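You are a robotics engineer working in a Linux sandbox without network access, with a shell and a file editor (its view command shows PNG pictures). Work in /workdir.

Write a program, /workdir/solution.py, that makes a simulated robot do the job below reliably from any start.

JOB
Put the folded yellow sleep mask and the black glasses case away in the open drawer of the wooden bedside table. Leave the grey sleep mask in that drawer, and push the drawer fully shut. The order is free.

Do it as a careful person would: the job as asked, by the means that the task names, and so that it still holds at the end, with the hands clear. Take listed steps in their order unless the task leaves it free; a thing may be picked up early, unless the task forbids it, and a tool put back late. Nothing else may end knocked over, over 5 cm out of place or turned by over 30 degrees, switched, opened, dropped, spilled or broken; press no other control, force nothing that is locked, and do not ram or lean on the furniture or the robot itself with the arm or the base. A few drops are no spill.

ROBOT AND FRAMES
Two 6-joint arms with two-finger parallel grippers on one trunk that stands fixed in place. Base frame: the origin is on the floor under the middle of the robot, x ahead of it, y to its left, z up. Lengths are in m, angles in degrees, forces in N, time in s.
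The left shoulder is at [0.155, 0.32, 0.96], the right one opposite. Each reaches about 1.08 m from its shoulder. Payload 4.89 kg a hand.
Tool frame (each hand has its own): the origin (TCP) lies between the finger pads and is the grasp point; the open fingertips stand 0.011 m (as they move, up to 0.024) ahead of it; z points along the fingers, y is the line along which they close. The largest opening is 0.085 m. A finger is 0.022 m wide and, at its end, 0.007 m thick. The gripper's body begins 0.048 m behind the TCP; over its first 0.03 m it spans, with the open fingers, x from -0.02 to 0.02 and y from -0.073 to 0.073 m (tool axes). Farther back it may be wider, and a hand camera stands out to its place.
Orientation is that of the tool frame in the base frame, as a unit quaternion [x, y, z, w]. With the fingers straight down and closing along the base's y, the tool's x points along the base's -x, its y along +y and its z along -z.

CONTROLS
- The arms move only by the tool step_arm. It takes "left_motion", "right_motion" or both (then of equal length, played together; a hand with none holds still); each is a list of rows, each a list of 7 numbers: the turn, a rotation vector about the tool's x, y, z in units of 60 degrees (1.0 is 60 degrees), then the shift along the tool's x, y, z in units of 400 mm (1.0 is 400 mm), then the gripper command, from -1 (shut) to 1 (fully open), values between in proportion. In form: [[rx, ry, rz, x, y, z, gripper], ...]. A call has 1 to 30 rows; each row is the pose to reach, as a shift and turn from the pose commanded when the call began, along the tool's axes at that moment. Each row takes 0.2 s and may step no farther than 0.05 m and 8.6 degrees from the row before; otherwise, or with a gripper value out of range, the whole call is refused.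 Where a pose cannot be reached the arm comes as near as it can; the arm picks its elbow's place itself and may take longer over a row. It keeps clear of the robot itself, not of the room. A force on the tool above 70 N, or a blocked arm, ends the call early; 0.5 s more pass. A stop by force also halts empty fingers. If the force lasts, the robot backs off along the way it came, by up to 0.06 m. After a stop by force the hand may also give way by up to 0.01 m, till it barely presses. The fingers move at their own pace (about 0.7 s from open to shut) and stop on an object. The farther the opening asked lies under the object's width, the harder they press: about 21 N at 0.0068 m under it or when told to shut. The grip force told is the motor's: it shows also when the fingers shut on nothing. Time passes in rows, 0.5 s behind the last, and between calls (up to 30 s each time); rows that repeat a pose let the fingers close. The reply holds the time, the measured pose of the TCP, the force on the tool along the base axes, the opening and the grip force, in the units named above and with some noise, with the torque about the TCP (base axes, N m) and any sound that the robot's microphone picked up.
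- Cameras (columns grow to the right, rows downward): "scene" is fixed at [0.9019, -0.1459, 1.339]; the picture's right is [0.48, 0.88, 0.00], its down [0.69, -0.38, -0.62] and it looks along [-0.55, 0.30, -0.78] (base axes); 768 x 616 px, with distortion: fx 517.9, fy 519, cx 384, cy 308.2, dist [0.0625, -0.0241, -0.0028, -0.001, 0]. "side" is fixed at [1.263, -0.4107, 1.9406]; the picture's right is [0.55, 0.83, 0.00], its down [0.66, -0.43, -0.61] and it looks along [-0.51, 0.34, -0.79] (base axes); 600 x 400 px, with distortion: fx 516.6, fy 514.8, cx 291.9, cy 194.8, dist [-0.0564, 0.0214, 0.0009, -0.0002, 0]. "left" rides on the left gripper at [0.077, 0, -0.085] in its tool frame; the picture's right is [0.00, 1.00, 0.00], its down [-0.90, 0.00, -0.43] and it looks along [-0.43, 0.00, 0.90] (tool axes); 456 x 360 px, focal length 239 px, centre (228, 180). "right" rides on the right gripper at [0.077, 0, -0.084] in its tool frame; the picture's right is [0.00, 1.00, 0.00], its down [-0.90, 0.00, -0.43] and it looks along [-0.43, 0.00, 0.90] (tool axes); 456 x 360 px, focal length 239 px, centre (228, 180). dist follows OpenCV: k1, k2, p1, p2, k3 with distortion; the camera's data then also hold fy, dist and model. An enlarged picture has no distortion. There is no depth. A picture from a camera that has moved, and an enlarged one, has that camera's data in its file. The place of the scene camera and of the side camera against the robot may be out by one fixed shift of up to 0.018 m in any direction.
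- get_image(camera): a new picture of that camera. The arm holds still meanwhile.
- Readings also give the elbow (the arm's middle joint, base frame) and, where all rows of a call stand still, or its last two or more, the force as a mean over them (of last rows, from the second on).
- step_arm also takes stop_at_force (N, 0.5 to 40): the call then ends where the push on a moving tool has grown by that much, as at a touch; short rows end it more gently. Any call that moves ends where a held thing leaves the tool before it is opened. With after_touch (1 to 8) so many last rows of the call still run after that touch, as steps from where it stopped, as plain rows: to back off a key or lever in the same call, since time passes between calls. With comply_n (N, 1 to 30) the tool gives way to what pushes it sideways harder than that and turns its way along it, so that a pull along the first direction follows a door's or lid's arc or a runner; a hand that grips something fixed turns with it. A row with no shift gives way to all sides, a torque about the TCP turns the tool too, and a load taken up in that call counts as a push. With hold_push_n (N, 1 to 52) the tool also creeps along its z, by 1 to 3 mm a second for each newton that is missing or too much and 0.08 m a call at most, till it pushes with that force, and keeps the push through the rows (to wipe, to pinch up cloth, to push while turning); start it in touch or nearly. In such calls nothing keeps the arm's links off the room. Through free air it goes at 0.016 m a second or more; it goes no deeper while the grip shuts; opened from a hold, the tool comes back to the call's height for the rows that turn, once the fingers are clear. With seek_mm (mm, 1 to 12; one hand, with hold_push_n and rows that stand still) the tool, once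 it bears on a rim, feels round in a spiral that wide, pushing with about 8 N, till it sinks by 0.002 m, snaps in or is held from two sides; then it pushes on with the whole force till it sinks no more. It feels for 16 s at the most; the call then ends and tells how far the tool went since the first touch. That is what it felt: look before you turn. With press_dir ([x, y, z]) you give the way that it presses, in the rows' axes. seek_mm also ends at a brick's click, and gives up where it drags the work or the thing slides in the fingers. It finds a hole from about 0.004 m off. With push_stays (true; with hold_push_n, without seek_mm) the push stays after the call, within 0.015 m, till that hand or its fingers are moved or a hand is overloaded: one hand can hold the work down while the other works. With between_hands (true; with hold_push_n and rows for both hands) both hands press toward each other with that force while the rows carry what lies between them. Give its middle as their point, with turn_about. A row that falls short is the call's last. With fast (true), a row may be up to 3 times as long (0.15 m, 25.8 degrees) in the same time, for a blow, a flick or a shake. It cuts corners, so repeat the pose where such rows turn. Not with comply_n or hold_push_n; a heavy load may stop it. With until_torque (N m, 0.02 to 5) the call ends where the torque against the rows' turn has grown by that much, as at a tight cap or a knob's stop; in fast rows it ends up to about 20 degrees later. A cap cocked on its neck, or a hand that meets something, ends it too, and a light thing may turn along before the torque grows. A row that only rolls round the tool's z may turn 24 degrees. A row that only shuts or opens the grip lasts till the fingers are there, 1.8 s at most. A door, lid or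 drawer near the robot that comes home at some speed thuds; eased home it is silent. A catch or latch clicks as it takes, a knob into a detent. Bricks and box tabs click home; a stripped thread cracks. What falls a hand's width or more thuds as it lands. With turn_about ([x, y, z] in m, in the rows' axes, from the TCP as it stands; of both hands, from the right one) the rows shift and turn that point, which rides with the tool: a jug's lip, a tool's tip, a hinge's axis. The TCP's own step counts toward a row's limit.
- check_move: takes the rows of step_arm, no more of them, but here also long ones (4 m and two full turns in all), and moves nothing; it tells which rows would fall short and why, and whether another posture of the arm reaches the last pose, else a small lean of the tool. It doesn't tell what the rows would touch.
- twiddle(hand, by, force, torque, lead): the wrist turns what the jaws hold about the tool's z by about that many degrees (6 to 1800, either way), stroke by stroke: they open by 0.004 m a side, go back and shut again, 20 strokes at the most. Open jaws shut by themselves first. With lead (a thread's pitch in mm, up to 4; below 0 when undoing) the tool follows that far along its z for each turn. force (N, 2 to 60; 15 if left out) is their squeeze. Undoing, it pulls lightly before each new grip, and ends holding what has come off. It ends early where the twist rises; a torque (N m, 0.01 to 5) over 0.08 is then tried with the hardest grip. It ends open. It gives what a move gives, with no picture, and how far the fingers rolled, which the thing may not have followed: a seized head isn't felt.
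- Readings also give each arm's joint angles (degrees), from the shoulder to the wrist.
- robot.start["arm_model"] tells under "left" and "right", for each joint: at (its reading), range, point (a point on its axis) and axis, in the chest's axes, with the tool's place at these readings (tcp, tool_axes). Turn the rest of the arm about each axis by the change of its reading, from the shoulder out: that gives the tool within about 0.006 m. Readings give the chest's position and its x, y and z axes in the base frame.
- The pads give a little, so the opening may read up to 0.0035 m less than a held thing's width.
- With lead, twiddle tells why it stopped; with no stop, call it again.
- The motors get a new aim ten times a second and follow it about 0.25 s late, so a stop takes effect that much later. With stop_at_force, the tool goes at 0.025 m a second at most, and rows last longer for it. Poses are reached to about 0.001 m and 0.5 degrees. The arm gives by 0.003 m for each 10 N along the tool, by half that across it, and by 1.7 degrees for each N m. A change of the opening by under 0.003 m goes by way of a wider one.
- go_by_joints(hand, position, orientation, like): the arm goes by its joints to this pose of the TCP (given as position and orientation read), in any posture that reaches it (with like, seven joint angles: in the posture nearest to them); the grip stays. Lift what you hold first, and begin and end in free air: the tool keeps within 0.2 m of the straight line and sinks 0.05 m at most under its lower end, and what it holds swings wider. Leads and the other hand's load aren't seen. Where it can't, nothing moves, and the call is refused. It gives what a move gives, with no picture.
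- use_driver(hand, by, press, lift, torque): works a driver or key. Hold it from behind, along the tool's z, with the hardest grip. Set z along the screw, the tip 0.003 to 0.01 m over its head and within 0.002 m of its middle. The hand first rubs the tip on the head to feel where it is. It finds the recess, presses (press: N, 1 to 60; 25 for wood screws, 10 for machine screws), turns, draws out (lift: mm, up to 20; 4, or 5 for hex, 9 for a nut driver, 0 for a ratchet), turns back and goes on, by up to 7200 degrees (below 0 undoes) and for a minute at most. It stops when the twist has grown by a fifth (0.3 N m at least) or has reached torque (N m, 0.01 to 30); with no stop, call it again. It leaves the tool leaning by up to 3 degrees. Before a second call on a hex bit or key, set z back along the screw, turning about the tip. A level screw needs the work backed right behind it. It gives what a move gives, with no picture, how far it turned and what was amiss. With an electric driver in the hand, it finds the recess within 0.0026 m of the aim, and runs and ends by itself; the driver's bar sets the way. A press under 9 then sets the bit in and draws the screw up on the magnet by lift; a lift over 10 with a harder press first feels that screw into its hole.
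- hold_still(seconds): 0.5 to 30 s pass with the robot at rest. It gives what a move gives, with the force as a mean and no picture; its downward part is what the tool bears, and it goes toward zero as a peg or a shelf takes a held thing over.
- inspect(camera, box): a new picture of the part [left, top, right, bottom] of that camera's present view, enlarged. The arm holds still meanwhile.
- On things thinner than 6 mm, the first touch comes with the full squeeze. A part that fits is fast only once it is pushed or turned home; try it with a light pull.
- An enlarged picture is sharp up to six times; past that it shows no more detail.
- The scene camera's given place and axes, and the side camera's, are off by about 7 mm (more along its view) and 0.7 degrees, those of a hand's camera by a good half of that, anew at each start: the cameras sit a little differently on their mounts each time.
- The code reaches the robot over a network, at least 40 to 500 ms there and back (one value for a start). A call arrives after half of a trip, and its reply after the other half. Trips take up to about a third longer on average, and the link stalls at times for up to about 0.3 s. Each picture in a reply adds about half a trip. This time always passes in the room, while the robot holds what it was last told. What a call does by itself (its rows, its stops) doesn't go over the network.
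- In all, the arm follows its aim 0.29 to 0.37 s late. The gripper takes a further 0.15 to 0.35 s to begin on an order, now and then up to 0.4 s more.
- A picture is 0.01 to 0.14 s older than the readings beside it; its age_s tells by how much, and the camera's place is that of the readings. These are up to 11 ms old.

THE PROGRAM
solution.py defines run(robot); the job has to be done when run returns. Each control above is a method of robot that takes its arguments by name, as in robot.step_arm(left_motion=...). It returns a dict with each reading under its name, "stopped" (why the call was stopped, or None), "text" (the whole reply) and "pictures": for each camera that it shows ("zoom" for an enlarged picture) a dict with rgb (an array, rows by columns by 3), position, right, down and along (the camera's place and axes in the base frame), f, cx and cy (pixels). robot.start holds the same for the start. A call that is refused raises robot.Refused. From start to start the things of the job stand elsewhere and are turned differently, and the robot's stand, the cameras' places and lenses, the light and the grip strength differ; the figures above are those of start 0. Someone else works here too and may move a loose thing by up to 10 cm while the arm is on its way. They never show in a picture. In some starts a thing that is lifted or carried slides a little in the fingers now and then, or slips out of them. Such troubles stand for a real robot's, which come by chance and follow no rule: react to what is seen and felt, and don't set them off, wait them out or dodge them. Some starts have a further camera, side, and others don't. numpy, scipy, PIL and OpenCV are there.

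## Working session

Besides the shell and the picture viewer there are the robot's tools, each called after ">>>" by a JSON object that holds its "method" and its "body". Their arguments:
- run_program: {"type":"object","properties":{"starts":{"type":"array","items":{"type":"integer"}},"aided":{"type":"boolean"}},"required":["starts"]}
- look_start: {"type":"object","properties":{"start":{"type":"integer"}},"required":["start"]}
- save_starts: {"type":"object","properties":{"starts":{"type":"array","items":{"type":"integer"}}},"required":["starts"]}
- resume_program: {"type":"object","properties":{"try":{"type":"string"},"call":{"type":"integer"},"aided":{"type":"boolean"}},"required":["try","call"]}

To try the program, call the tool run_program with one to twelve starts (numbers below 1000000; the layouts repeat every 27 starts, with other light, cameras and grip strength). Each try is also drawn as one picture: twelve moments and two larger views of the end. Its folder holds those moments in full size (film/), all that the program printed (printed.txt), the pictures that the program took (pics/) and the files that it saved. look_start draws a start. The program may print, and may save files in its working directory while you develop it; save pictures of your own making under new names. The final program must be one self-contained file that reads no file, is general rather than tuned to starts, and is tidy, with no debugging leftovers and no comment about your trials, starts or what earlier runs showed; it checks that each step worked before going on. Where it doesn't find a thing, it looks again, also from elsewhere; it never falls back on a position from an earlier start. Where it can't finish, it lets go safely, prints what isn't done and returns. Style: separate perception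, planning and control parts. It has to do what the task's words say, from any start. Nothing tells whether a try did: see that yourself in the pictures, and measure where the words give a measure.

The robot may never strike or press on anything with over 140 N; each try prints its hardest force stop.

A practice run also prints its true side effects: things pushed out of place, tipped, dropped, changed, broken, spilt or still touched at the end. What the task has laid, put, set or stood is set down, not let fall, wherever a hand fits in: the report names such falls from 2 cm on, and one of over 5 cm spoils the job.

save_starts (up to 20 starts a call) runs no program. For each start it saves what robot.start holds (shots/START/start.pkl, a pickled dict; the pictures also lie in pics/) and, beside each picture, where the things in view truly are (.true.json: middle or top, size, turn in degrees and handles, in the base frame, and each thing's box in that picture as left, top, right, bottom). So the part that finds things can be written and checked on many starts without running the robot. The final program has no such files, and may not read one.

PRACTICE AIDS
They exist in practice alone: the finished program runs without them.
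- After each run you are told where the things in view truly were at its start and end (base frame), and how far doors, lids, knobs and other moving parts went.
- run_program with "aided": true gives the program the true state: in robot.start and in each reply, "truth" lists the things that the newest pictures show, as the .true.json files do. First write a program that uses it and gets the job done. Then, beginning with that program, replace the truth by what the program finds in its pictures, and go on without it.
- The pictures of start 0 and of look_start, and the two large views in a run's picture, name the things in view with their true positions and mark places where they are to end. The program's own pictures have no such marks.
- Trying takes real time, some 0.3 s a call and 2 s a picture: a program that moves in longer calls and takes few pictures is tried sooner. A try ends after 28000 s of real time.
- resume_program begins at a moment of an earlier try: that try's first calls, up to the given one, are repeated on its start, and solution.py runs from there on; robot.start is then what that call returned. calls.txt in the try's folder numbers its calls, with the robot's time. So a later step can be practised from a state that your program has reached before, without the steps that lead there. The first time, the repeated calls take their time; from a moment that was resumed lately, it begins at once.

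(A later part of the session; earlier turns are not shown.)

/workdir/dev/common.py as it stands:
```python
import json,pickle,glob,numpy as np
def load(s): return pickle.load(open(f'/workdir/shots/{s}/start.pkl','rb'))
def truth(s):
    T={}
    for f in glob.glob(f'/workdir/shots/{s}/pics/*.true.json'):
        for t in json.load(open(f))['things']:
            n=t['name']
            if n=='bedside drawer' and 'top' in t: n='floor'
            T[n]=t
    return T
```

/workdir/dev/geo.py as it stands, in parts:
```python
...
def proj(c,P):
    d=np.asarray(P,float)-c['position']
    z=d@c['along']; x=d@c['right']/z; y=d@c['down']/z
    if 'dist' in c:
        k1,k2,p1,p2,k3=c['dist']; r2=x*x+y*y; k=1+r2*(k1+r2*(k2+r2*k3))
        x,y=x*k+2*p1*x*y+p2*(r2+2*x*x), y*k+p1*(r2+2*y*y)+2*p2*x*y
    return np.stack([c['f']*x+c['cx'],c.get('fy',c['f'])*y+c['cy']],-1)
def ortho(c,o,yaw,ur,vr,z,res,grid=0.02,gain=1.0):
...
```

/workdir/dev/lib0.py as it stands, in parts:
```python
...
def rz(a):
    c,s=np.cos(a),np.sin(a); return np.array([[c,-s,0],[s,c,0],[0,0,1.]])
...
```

View /workdir/dev/m1.png

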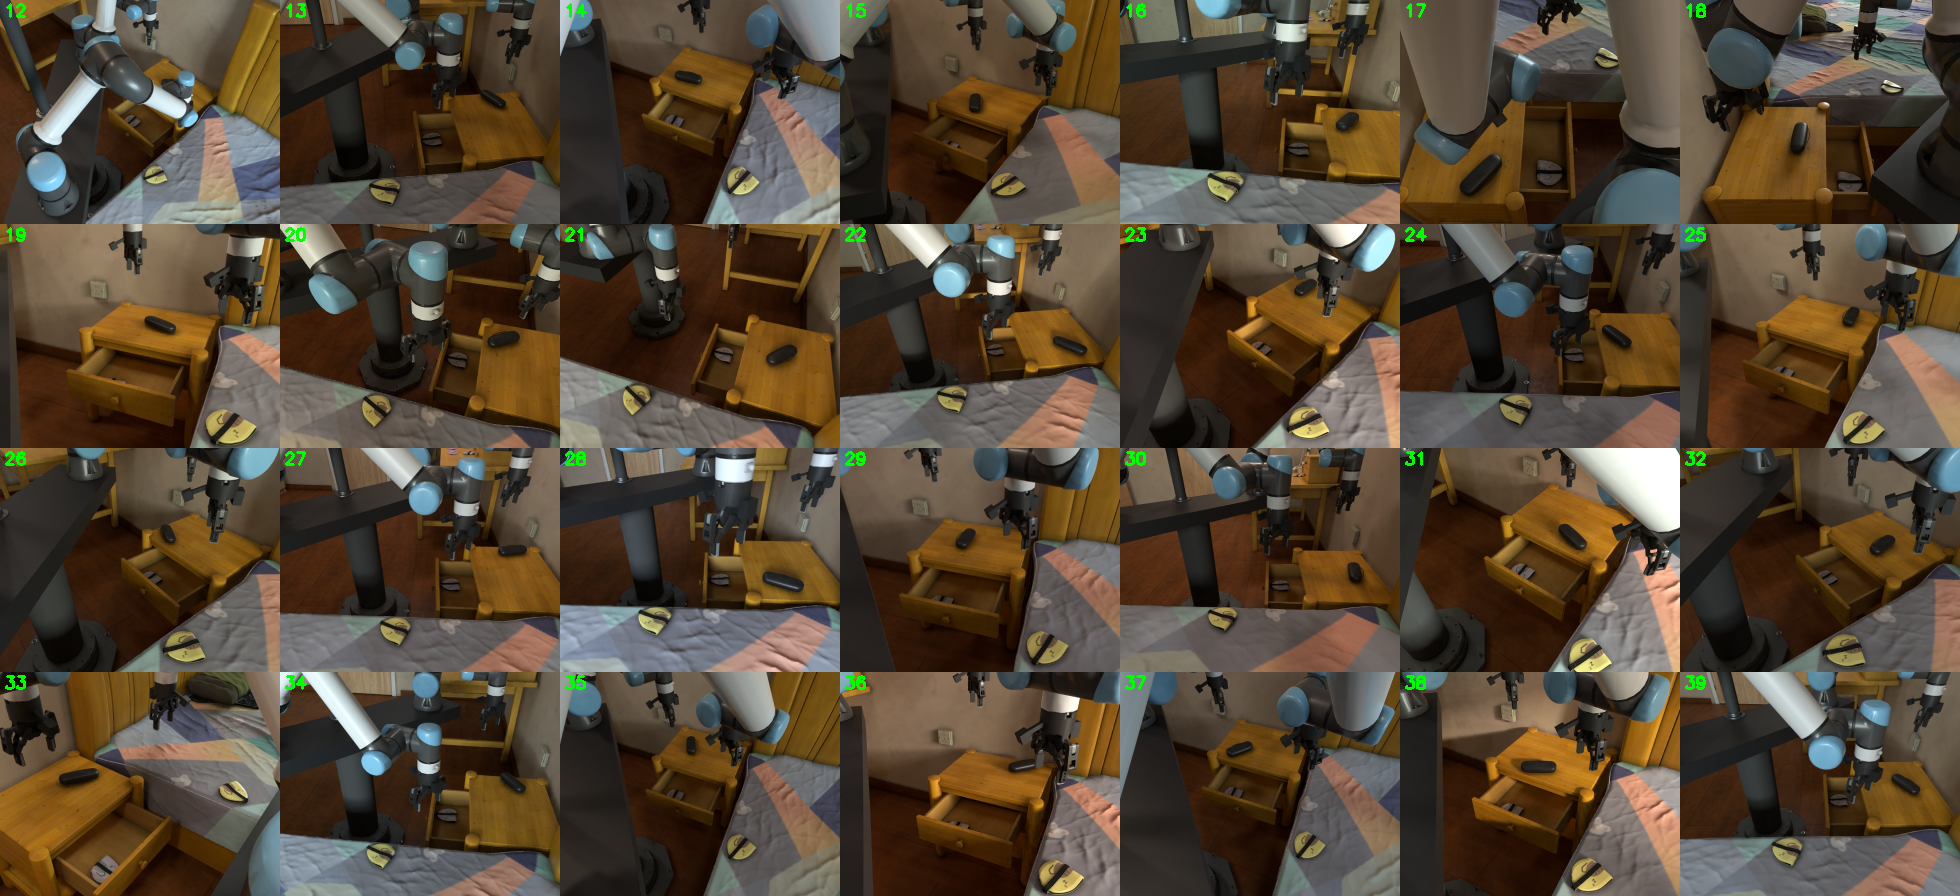

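View /workdir/dev/m2.png

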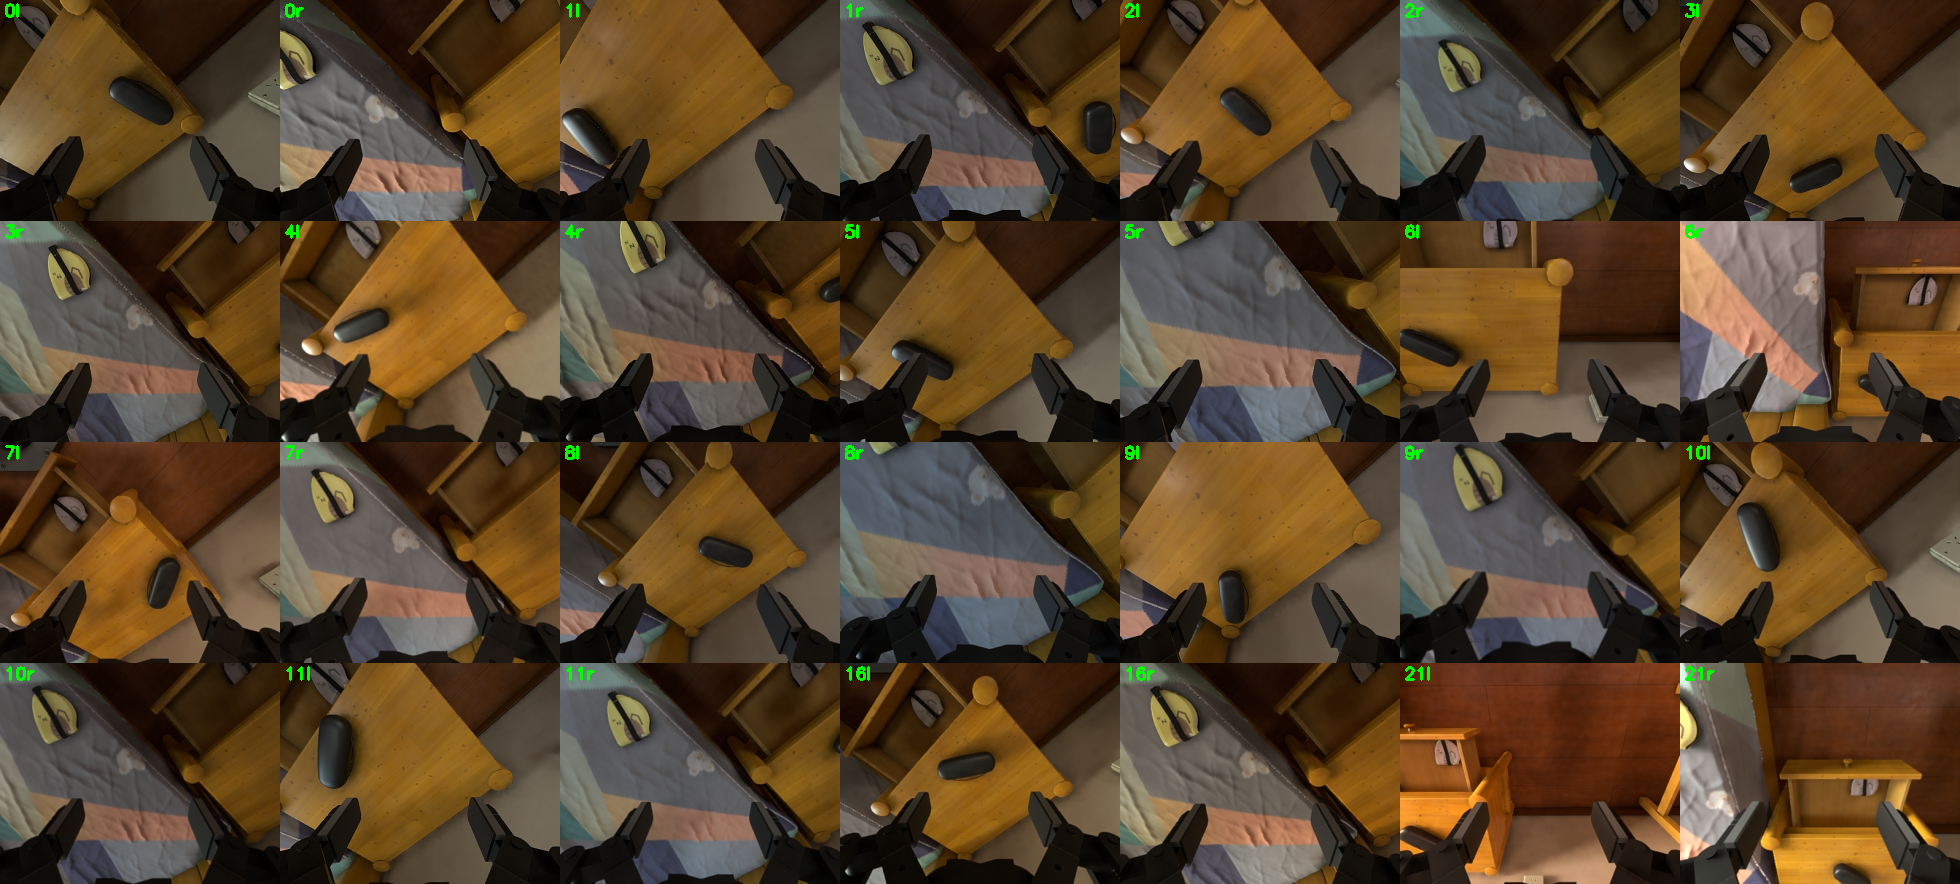

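```bash
cd /workdir; python3 - <<'E'
import sys; sys.path.insert(0,'dev')
from common import *
import pprint
for s in (0,21):
    d=load(s)
    print([k for k in d])
    pprint.pprint(d['arm_model'],width=170,compact=True)
    for k in d:
        if k not in('pictures','arm_model','text'): print(k,d[k])
print(load(0)['pictures']['scene'].keys(), load(0)['pictures']['left'].keys())
for s in range(27):
    d=load(s); print(s,d['left_position'],d['right_position'],d['left_orientation'],d['left_joint angles'],d['right_joint angles'])
pprint.pprint(truth(0),width=200,compact=True)
E
```

```text
['stopped', 'text', 'time', 'left_position', 'left_orientation', 'left_contact_force', 'left_moment', 'left_grip_width', 'left_grip_force', 'left_joint angles', 'left_elbow', 'right_position', 'right_orientation', 'right_contact_force', 'right_moment', 'right_grip_width', 'right_grip_force', 'right_joint angles', 'right_elbow', 'chest position', 'chest axes', 'pictures', 'arm_model']
{'left': {'at': [-43.42, 29.45, 0.0, 131.51, 160.96, 90.01, -43.43],
          'axis': [[0.0, 0.0, -1.0], [-0.6874, 0.7263, 0.0], [0.0, 0.0, 0.0], [-0.6874, 0.7263, 0.0], [0.6874, -0.7263, 0.0], [0.7263, 0.6874, 0.0001],
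                   [0.0, -0.0001, 1.0]],
          'point': [[0.06, 0.42, 0.0], [0.1549, 0.3198, 0.0], [0.1549, 0.3198, 0.0], [0.2166, 0.5585, 0.3701], [0.3095, 0.6465, -0.0005], [0.3968, 0.5542, -0.0005],
                    [0.4694, 0.623, -0.1005]],
          'range': [[-170.0, 170.0], [-95.0, 112.0], [0.0, 0.0], [2.0, 164.0], [-66.0, 273.0], [-170.0, 170.0], [-175.0, 175.0]],
          'slides': [False, False, False, False, False, False, False],
          'tcp': [0.4694, 0.623, -0.2425],
          'tool_axes': [[-1.0, 0.0001, 0.0], [0.0001, 1.0, 0.0001], [0.0, 0.0001, -1.0]]},
 'right': {'at': [34.71, 48.89, 0.0, 86.86, 135.76, 89.99, 34.7],
           'axis': [[0.0, 0.0, 1.0], [-0.5694, 0.822, 0.0], [0.0, 0.0, 0.0], [-0.5694, 0.822, 0.0], [0.5694, -0.822, 0.0], [-0.822, -0.5694, -0.0002],
                    [0.0, 0.0003, -1.0]],
           'point': [[0.06, -0.42, 0.0], [-0.0186, -0.3066, 0.0], [-0.0186, -0.3066, 0.0], [0.3192, -0.2319, 0.2795], [0.5441, -0.0761, -0.0013],
                     [0.4718, 0.0283, -0.0013], [0.554, 0.0852, -0.1013]],
           'range': [[-170.0, 170.0], [-95.0, 112.0], [0.0, 0.0], [2.0, 164.0], [-66.0, 273.0], [-170.0, 170.0], [-175.0, 175.0]],
           'slides': [False, False, False, False, False, False, False],
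           'tcp': [0.554, 0.0853, -0.2434],
           'tool_axes': [[-1.0, -0.0002, 0.0], [-0.0002, 1.0, 0.0003], [0.0, 0.0003, -1.0]]}}
stopped None
time 0.0
left_position [0.4691, 0.6232, 0.7175]
left_orientation [0.0, 1.0, 0.0, 0.0]
left_contact_force [0.2, -0.1, -0.8]
left_moment [0.0, -0.03, -0.02]
left_grip_width 0.0851
left_grip_force 0.1
left_joint angles [-43.4, 29.4, 0.0, 131.5, 161.0, 90.0, -43.4]
left_elbow [0.2146, 0.5587, 1.3299]
right_position [0.5538, 0.0855, 0.7168]
right_orientation [0.0, 1.0, 0.0, 0.0]
right_contact_force [-0.1, -0.1, 0.6]
right_moment [-0.02, -0.03, 0.0]
right_grip_width 0.0854
right_grip_force 0.0
right_joint angles [34.7, 48.9, 0.0, 86.9, 135.8, 90.0, 34.7]
right_elbow [0.3167, -0.2331, 1.2372]
chest position [-0.0, 0.0, 0.96]
chest axes [[1.0, 0.0004, 0.0], [-0.0004, 1.0, 0.0], [0.0, 0.0, 1.0]]
['stopped', 'text', 'time', 'left_position', 'left_orientation', 'left_contact_force', 'left_moment', 'left_grip_width', 'left_grip_force', 'left_joint angles', 'left_elbow', 'right_position', 'right_orientation', 'right_contact_force', 'right_moment', 'right_grip_width', 'right_grip_force', 'right_joint angles', 'right_elbow', 'chest position', 'chest axes', 'pictures', 'arm_model']
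{'left': {'at': [32.0, 45.65, 0.0, 82.14, 127.8, 89.99, 31.98],
          'axis': [[0.0, 0.0, -1.0], [0.5299, 0.8481, 0.0], [0.0, 0.0, 0.0], [0.5299, 0.8481, 0.0], [-0.5299, -0.8481, 0.0], [0.8481, -0.5299, 0.0003],
                   [-0.0001, 0.0003, 1.0]],
          'point': [[0.06, 0.42, 0.0], [-0.0131, 0.303, 0.0], [-0.0131, 0.303, 0.0], [0.314, 0.253, 0.2971], [0.5768, 0.0888, 0.0569], [0.5095, -0.0189, 0.0569],
                    [0.5943, -0.0719, -0.0431]],
          'range': [[-170.0, 170.0], [-95.0, 112.0], [0.0, 0.0], [2.0, 164.0], [-66.0, 273.0], [-170.0, 170.0], [-175.0, 175.0]],
          'slides': [False, False, False, False, False, False, False],
          'tcp': [0.5943, -0.0719, -0.1851],
          'tool_axes': [[-1.0, 0.0003, -0.0001], [0.0003, 1.0, -0.0003], [0.0001, -0.0003, -1.0]]},
 'right': {'at': [-38.96, 30.37, 0.0, 131.16, 161.53, 89.99, -38.94],
           'axis': [[0.0, 0.0, 1.0], [0.6287, 0.7776, 0.0], [0.0, 0.0, 0.0], [0.6287, 0.7776, 0.0], [-0.6287, -0.7776, 0.0], [-0.7776, 0.6287, 0.0001],
                    [0.0001, 0.0002, -1.0]],
           'point': [[0.06, -0.42, 0.0], [0.1468, -0.3127, 0.0], [0.1468, -0.3127, 0.0], [0.2315, -0.5497, 0.3667], [0.3281, -0.6278, -0.0051], [0.4079, -0.529, -0.0051],
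                     [0.4857, -0.5918, -0.1052]],
           'range': [[-170.0, 170.0], [-95.0, 112.0], [0.0, 0.0], [2.0, 164.0], [-66.0, 273.0], [-170.0, 170.0], [-175.0, 175.0]],
           'slides': [False, False, False, False, False, False, False],
           'tcp': [0.4857, -0.5918, -0.2472],
           'tool_axes': [[-1.0, 0.0002, -0.0001], [0.0002, 1.0, 0.0002], [0.0001, 0.0002, -1.0]]}}
stopped None
time 0.0
left_position [0.5942, -0.0718, 0.7749]
left_orientation [0.0, 1.0, 0.0, 0.0]
left_contact_force [-0.1, -0.1, -0.1]
left_moment [0.0, 0.0, 0.01]
left_grip_width 0.0853
left_grip_force 0.1
left_joint angles [32.0, 45.7, 0.0, 82.1, 127.8, 90.0, 32.0]
left_elbow [0.3132, 0.2534, 1.2568]
right_position [0.4856, -0.5919, 0.7128]
right_orientation [0.0, 1.0, 0.0, 0.0]
right_contact_force [-0.3, 0.0, 0.2]
right_moment [0.01, 0.05, -0.03]
right_grip_width 0.0855
right_grip_force 0.1
right_joint angles [-39.0, 30.4, 0.0, 131.2, 161.5, 90.0, -38.9]
right_elbow [0.2343, -0.5478, 1.3274]
chest position [0.0001, -0.0, 0.9601]
chest axes [[1.0, -0.0002, 0.0], [0.0002, 1.0, 0.0], [0.0, 0.0, 1.0]]
dict_keys(['position', 'right', 'down', 'along', 'f', 'cx', 'cy', 'fy', 'dist', 'model', 'age_s', 'rgb']) dict_keys(['position', 'right', 'down', 'along', 'f', 'cx', 'cy', 'age_s', 'rgb'])
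0 [0.4691, 0.6232, 0.7175] [0.5538, 0.0855, 0.7168] [0.0, 1.0, 0.0, 0.0] [-43.4, 29.4, 0.0, 131.5, 161.0, 90.0, -43.4] [34.7, 48.9, 0.0, 86.9, 135.8, 90.0, 34.7]
1 [0.5529, 0.5153, 0.6984] [0.5581, -0.0482, 0.7311] [0.0, 1.0, 0.0, 0.0] [-26.4, 35.3, 0.0, 124.0, 159.3, 90.0, -26.4] [24.3, 39.8, 0.0, 103.3, 143.1, 90.0, 24.3]
2 [0.5253, 0.5026, 0.7524] [0.5601, -0.0108, 0.7721] [0.0, 1.0, 0.0, 0.0] [-26.5, 24.9, 0.0, 128.7, 153.6, 90.0, -26.5] [27.3, 37.7, 0.0, 98.3, 136.0, 90.0, 27.3]
3 [0.4272, 0.5179, 0.6985] [0.5602, 0.0061, 0.7933] [0.0, 1.0, 0.0, 0.0] [-35.6, 29.5, 0.0, 143.7, 173.2, 90.0, -35.6] [28.7, 36.8, 0.0, 95.7, 132.5, 90.0, 28.7]
4 [0.5846, 0.3524, 0.7632] [0.6933, -0.1813, 0.7774] [0.0, 1.0, 0.0, 0.0] [-7.3, 28.1, 0.0, 119.2, 147.3, 90.0, -7.3] [9.2, 40.2, 0.0, 92.3, 132.5, 90.0, 9.3]
5 [0.4616, 0.5502, 0.7111] [0.6661, -0.0456, 0.7203] [0.0, 1.0, 0.0, 0.0] [-36.5, 28.6, 0.0, 137.1, 165.7, 90.0, -36.5] [20.9, 49.1, 0.0, 85.6, 134.8, 90.0, 20.8]
6 [0.7512, 0.2857, 0.7433] [0.5553, -0.2165, 0.7866] [0.0, 1.0, 0.0, 0.0] [0.0, 46.1, 0.0, 87.3, 133.4, 90.0, 0.0] [7.9, 25.7, 0.0, 117.6, 143.3, 90.0, 7.9]
7 [0.3522, 0.5462, 0.7218] [0.559, 0.0397, 0.7805] [0.0, 1.0, 0.0, 0.0] [-48.2, 21.8, 0.0, 153.7, 175.5, 90.0, -48.2] [31.2, 40.1, 0.0, 91.9, 132.0, 90.0, 31.2]
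8 [0.4615, 0.4017, 0.7923] [0.6931, -0.0767, 0.7234] [0.0, 1.0, 0.0, 0.0] [-16.9, 11.8, 0.0, 138.9, 150.6, 90.0, -16.9] [17.7, 49.6, 0.0, 84.0, 133.6, 90.0, 17.7]
9 [0.642, 0.4572, 0.7003] [0.6591, -0.1125, 0.7412] [0.0, 1.0, 0.0, 0.0] [-16.9, 40.4, 0.0, 110.2, 150.6, 90.0, -16.9] [15.7, 43.3, 0.0, 93.5, 136.8, 90.0, 15.7]
10 [0.4431, 0.6108, 0.7091] [0.5598, 0.0236, 0.7685] [0.0, 1.0, 0.0, 0.0] [-44.7, 29.3, 0.0, 136.1, 165.4, 90.0, -44.6] [30.0, 40.2, 0.0, 94.2, 134.4, 90.0, 30.0]
11 [0.4979, 0.5613, 0.7047] [0.5603, 0.0037, 0.7704] [0.0, 1.0, 0.0, 0.0] [-34.8, 31.8, 0.0, 131.0, 162.7, 90.0, -34.8] [28.5, 38.8, 0.0, 96.6, 135.3, 90.0, 28.4]
12 [0.4008, 0.6142, 0.7641] [0.5582, 0.0499, 0.699] [0.0, 1.0, 0.0, 0.0] [-49.7, 16.2, 0.0, 141.3, 157.5, 90.0, -49.7] [32.0, 48.6, 0.0, 91.2, 139.9, 90.0, 32.0]
13 [0.5896, 0.5443, 0.746] [0.5589, 0.0399, 0.7711] [0.0, 1.0, 0.0, 0.0] [-27.4, 31.5, 0.0, 116.9, 148.5, 90.0, -27.4] [31.3, 41.0, 0.0, 92.1, 133.1, 90.0, 31.2]
14 [0.598, 0.478, 0.7247] [0.6642, -0.0772, 0.778] [0.0, 1.0, 0.0, 0.0] [-20.5, 34.1, 0.0, 117.6, 151.7, 90.0, -20.5] [18.5, 42.0, 0.0, 88.7, 130.7, 90.0, 18.4]
15 [0.5746, 0.4546, 0.7335] [0.6999, -0.1075, 0.7462] [0.0, 1.0, 0.0, 0.0] [-18.9, 31.0, 0.0, 121.8, 152.8, 90.0, -18.9] [15.2, 46.7, 0.0, 85.6, 132.3, 90.0, 15.1]
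16 [0.4235, 0.499, 0.7703] [0.5598, 0.0164, 0.7509] [0.0, 1.0, 0.0, 0.0] [-33.4, 13.0, 0.0, 144.3, 157.3, 90.0, -33.4] [29.4, 41.4, 0.0, 95.3, 136.8, 90.0, 29.4]
17 [0.4715, 0.3972, 0.7245] [0.6155, -0.0123, 0.7317] [-0.001, 1.0, 0.0, 0.0] [-15.8, 25.5, 0.0, 138.7, 164.1, 90.0, -15.8] [25.0, 45.7, 0.0, 90.5, 136.2, 90.0, 25.0]
18 [0.4914, 0.6343, 0.7834] [0.6207, -0.0365, 0.6901] [0.0, 1.0, 0.0, 0.0] [-42.5, 21.1, 0.0, 126.5, 147.6, 90.0, -42.5] [23.0, 49.1, 0.0, 92.3, 141.4, 90.0, 23.0]
19 [0.6184, 0.4713, 0.7051] [0.678, -0.0895, 0.7135] [0.0, 1.0, 0.0, 0.0] [-19.1, 38.1, 0.0, 114.2, 152.3, 90.0, -19.1] [17.1, 48.6, 0.0, 88.1, 136.7, 90.0, 17.1]
20 [0.5355, 0.4117, 0.7092] [0.557, -0.0598, 0.7624] [0.0, 1.0, 0.0, 0.0] [-15.4, 32.0, 0.0, 128.4, 160.4, 90.0, -15.4] [23.3, 35.7, 0.0, 104.4, 140.1, 90.0, 23.3]
21 [0.5942, -0.0718, 0.7749] [0.4856, -0.5919, 0.7128] [0.0, 1.0, 0.0, 0.0] [32.0, 45.7, 0.0, 82.1, 127.8, 90.0, 32.0] [-39.0, 30.4, 0.0, 131.2, 161.5, 90.0, -38.9]
22 [0.4917, 0.5556, 0.7619] [0.5593, 0.0377, 0.7127] [0.0, 1.0, 0.0, 0.0] [-34.6, 21.8, 0.0, 131.8, 153.5, 90.0, -34.7] [31.1, 46.6, 0.0, 92.8, 139.4, 90.0, 31.1]
23 [0.4564, 0.6514, 0.7726] [0.5569, 0.063, 0.7661] [0.0, 1.0, 0.0, 0.0] [-47.2, 20.6, 0.0, 130.5, 151.1, 90.0, -47.2] [33.0, 42.9, 0.0, 89.3, 132.2, 90.0, 33.0]
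24 [0.5079, 0.5959, 0.7519] [0.56, 0.0232, 0.6937] [0.0, 1.0, 0.0, 0.0] [-37.6, 25.6, 0.0, 127.3, 153.0, 90.0, -37.6] [30.0, 47.8, 0.0, 94.5, 142.2, 90.0, 30.0]
25 [0.5779, 0.5127, 0.6972] [0.6612, -0.0132, 0.7358] [0.0, 1.0, 0.0, 0.0] [-24.9, 36.9, 0.0, 120.0, 156.9, 90.0, -24.9] [23.5, 49.0, 0.0, 82.7, 131.7, 90.0, 23.5]
26 [0.5126, 0.5257, 0.777] [0.56, 0.019, 0.7906] [0.0, 1.0, 0.0, 0.0] [-29.9, 20.4, 0.0, 129.5, 149.9, 90.0, -29.9] [29.7, 37.9, 0.0, 94.2, 132.1, 90.0, 29.7]
{'bedside drawer': {'axis': [-0.71, -0.71, 0.0],
                    'box': [0, 0, 103, 172],
                    'centre': [0.458, 0.311, 0.338],
                    'handles': [[0.341, 0.194, 0.352]],
                    'moves': 'slides',
                    'name': 'bedside drawer',
                    'now': 0.198,
                    'shut_open': [0.0, 0.27]},
 'floor': {'name': 'bedside drawer', 'size': [0.344, 0.315], 'top': [0.476, 0.329, 0.307], 'yaw': -45.0},
 'glasses case': {'box': [177, 124, 283, 204], 'centre': [0.521, 0.631, 0.493], 'foot_top_z': [0.472, 0.514], 'name': 'glasses case', 'size': [0.159, 0.064, 0.04], 'tilt': 1, 'yaw': -123.0},
 'yellow sleep mask': {'centre': [0.506, -0.169, 0.498],
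                       'corners': [[0.538, -0.119, 0.5], [0.469, -0.138, 0.493], [0.456, -0.198, 0.5], [0.569, -0.195, 0.5]],
                       'name': 'yellow sleep mask',
                       'top_z': 0.51}}
```

```bash
cd /workdir; cat > dev/stat1.py <<'E'
import sys; sys.path.insert(0,'/workdir/dev')
from common import *; from geo import *
def T(s):
    t=truth(s); f=t['floor']; d=t['bedside drawer']; yaw=np.degrees(np.arctan2(-d['axis'][1],-d['axis'][0]))
    R=rz(np.radians(yaw)); return np.r_[f['top'][:2],0]+0.012*R[:,0],yaw
if __name__=='__main__':
  tiles=[]
  for s in range(0,24):
    d=load(s); o,yaw=T(s); t=truth(s); col=[]
    m=t['yellow sleep mask']['centre']; c=t['glasses case']['centre']
    for cam in('scene','side','right'):
        p=d['pictures'][cam]; col.append(ortho(p,m,yaw,(-.1,.1),(-.1,.1),0.505,0.00125,0))
    tiles.append(np.hstack(col))
  cv2.imwrite('/workdir/dev/m1.png',np.vstack([np.hstack(tiles[i:i+4]) for i in range(0,24,4)]))
E
python3 dev/stat1.py
```

```text
(no output)
```

View /workdir/dev/m1.png

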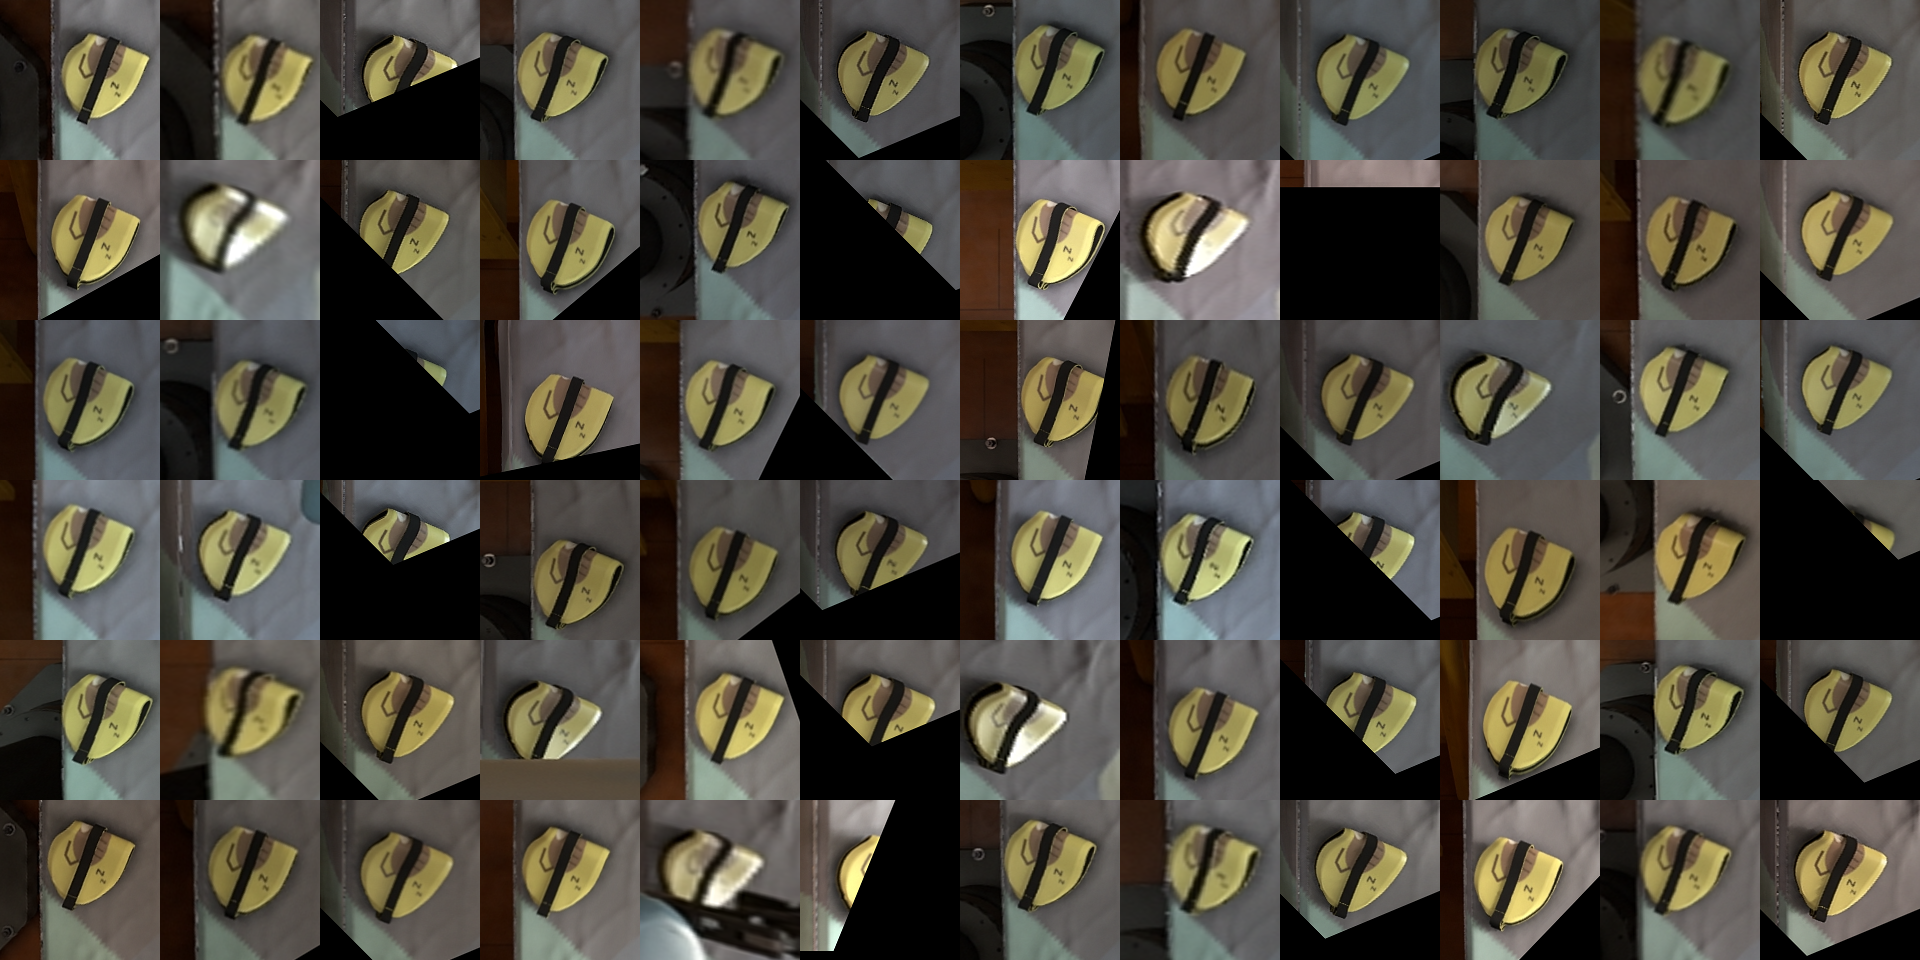

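```bash
cd /workdir; cat > dev/stat2.py <<'E'
import sys; sys.path.insert(0,'/workdir/dev')
from stat1 import *
def samp(p,P):
    px=proj(p,P); H,W=p['rgb'].shape[:2]
    ok=(px[:,0]>1)&(px[:,0]<W-1)&(px[:,1]>1)&(px[:,1]<H-1)&((P-p['position'])@p['along']>0)
    if 'dist' not in p: ok&=~((px[:,1]>200)&((px[:,0]<160)|(px[:,0]>290)))
    return p['rgb'][px[ok,1].astype(int),px[ok,0].astype(int)].astype(float)
rng=np.random.default_rng(0)
R={}
for s in range(40):
    d=load(s); o,yaw=T(s); t=truth(s); Q=rz(np.radians(yaw))
    def box(u,v,z): return np.c_[rng.uniform(*u,200),rng.uniform(*v,200),np.full(200,z)]@Q.T+o
    c=t['glasses case']
    regs=dict(top=box((.03,.35),(-.2,.2),.4725),floor=box((-.1,.3),(.35,.5),0),dfloor=box((-.12,-.03),(-.1,0),.307),bed=box((-.25,-.05),(-.5,-.35),.49),wall=np.c_[np.full(200,.42),rng.uniform(-.2,.25,200),rng.uniform(.52,.7,200)]@Q.T+o,
      yellow=box((-.37,-.34),(-.40,-.38),.505),grey=box((-.12,-.07),(.04,.06),.32),case=np.c_[rng.uniform(-.05,.05,200),rng.uniform(-.01,.01,200),np.zeros(200)]@rz(np.radians(c['yaw'])).T+c['centre'])
    for cam,p in d['pictures'].items():
        for n,P in regs.items():
            x=samp(p,P)
            if len(x)>100: R.setdefault((n,'hand' if cam in('left','right') else 'fix'),[]).append(np.median(x,0))
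np.set_printoptions(precision=2,suppress=True,linewidth=200)
for k in sorted(R):
    x=np.array(R[k]); r,g,b=x.T; q=[2,10,50,90,98]
    print(k,len(x),'R',np.percentile(r,q).round(),'(r-b)/(r+b+10)',np.percentile((r-b)/(r+b+10),q),'g/r',np.percentile((g+3)/(r+3),q),'(g-b)/(g+b+10)',np.percentile((g-b)/(g+b+10),q))
E
python3 dev/stat2.py
```

```text
('bed', 'fix') 78 R [ 75.  79.  97. 116. 132.] (r-b)/(r+b+10) [-0.06 -0.03  0.02  0.06  0.09] g/r [0.89 0.91 0.97 1.02 1.05] (g-b)/(g+b+10) [-0.04 -0.02  0.    0.02  0.04]
('bed', 'hand') 38 R [ 76.  79.  93. 118. 134.] (r-b)/(r+b+10) [-0.07 -0.05  0.02  0.07  0.08] g/r [0.9  0.92 0.97 1.03 1.06] (g-b)/(g+b+10) [-0.05 -0.03  0.    0.02  0.04]
('case', 'fix') 80 R [21. 25. 32. 43. 64.] (r-b)/(r+b+10) [-0.01  0.03  0.1   0.16  0.19] g/r [0.83 0.85 0.91 0.97 1.02] (g-b)/(g+b+10) [0.   0.02 0.06 0.1  0.11]
('case', 'hand') 36 R [24. 28. 34. 48. 56.] (r-b)/(r+b+10) [-0.03  0.    0.06  0.12  0.16] g/r [0.85 0.89 0.96 1.03 1.06] (g-b)/(g+b+10) [-0.01  0.01  0.04  0.07  0.09]
('dfloor', 'fix') 80 R [43. 52. 61. 87. 99.] (r-b)/(r+b+10) [0.41 0.48 0.57 0.65 0.72] g/r [0.59 0.61 0.66 0.71 0.74] (g-b)/(g+b+10) [0.27 0.35 0.41 0.5  0.59]
('dfloor', 'hand') 73 R [ 46.  53.  66. 107. 129.] (r-b)/(r+b+10) [0.41 0.44 0.53 0.63 0.67] g/r [0.57 0.62 0.68 0.74 0.75] (g-b)/(g+b+10) [0.28 0.31 0.38 0.48 0.51]
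('floor', 'fix') 71 R [ 48.  50.  71. 125. 143.] (r-b)/(r+b+10) [0.39 0.45 0.6  0.67 0.73] g/r [0.53 0.56 0.68 0.8  0.87] (g-b)/(g+b+10) [0.26 0.37 0.44 0.52 0.6 ]
('floor', 'hand') 27 R [ 41.  46.  61.  93. 104.] (r-b)/(r+b+10) [0.48 0.5  0.54 0.59 0.65] g/r [0.47 0.53 0.55 0.62 0.69] (g-b)/(g+b+10) [0.27 0.29 0.31 0.38 0.42]
('grey', 'fix') 80 R [ 13.  26.  66.  96. 115.] (r-b)/(r+b+10) [0.03 0.06 0.13 0.51 0.69] g/r [0.65 0.75 0.85 0.91 0.96] (g-b)/(g+b+10) [-0.    0.01  0.05  0.41  0.56]
('grey', 'hand') 52 R [ 52.  59.  74. 120. 168.] (r-b)/(r+b+10) [0.03 0.05 0.12 0.18 0.22] g/r [0.77 0.79 0.85 0.92 0.94] (g-b)/(g+b+10) [-0.01  0.01  0.04  0.07  0.1 ]
('top', 'fix') 80 R [ 90.  99. 120. 142. 160.] (r-b)/(r+b+10) [0.53 0.59 0.64 0.67 0.69] g/r [0.62 0.64 0.67 0.7  0.78] (g-b)/(g+b+10) [0.42 0.45 0.5  0.54 0.55]
('top', 'hand') 38 R [105. 110. 127. 152. 169.] (r-b)/(r+b+10) [0.55 0.57 0.61 0.65 0.71] g/r [0.64 0.65 0.68 0.71 0.73] (g-b)/(g+b+10) [0.42 0.45 0.49 0.52 0.59]
('wall', 'fix') 59 R [ 45.  70.  93. 114. 150.] (r-b)/(r+b+10) [-0.08  0.07  0.18  0.27  0.29] g/r [0.75 0.77 0.84 0.95 1.12] (g-b)/(g+b+10) [-0.03  0.03  0.11  0.16  0.17]
('wall', 'hand') 2 R [83. 84. 88. 92. 92.] (r-b)/(r+b+10) [0.21 0.22 0.24 0.26 0.27] g/r [0.79 0.79 0.81 0.82 0.83] (g-b)/(g+b+10) [0.12 0.12 0.14 0.15 0.16]
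('yellow', 'fix') 80 R [ 25.  46. 149. 189. 209.] (r-b)/(r+b+10) [0.03 0.11 0.27 0.31 0.35] g/r [0.8  0.88 0.94 1.01 1.03] (g-b)/(g+b+10) [0.03 0.09 0.24 0.27 0.29]
('yellow', 'hand') 26 R [132. 134. 155. 178. 212.] (r-b)/(r+b+10) [0.22 0.25 0.28 0.32 0.33] g/r [0.89 0.91 0.94 0.98 1.01] (g-b)/(g+b+10) [0.22 0.23 0.25 0.27 0.28]
```

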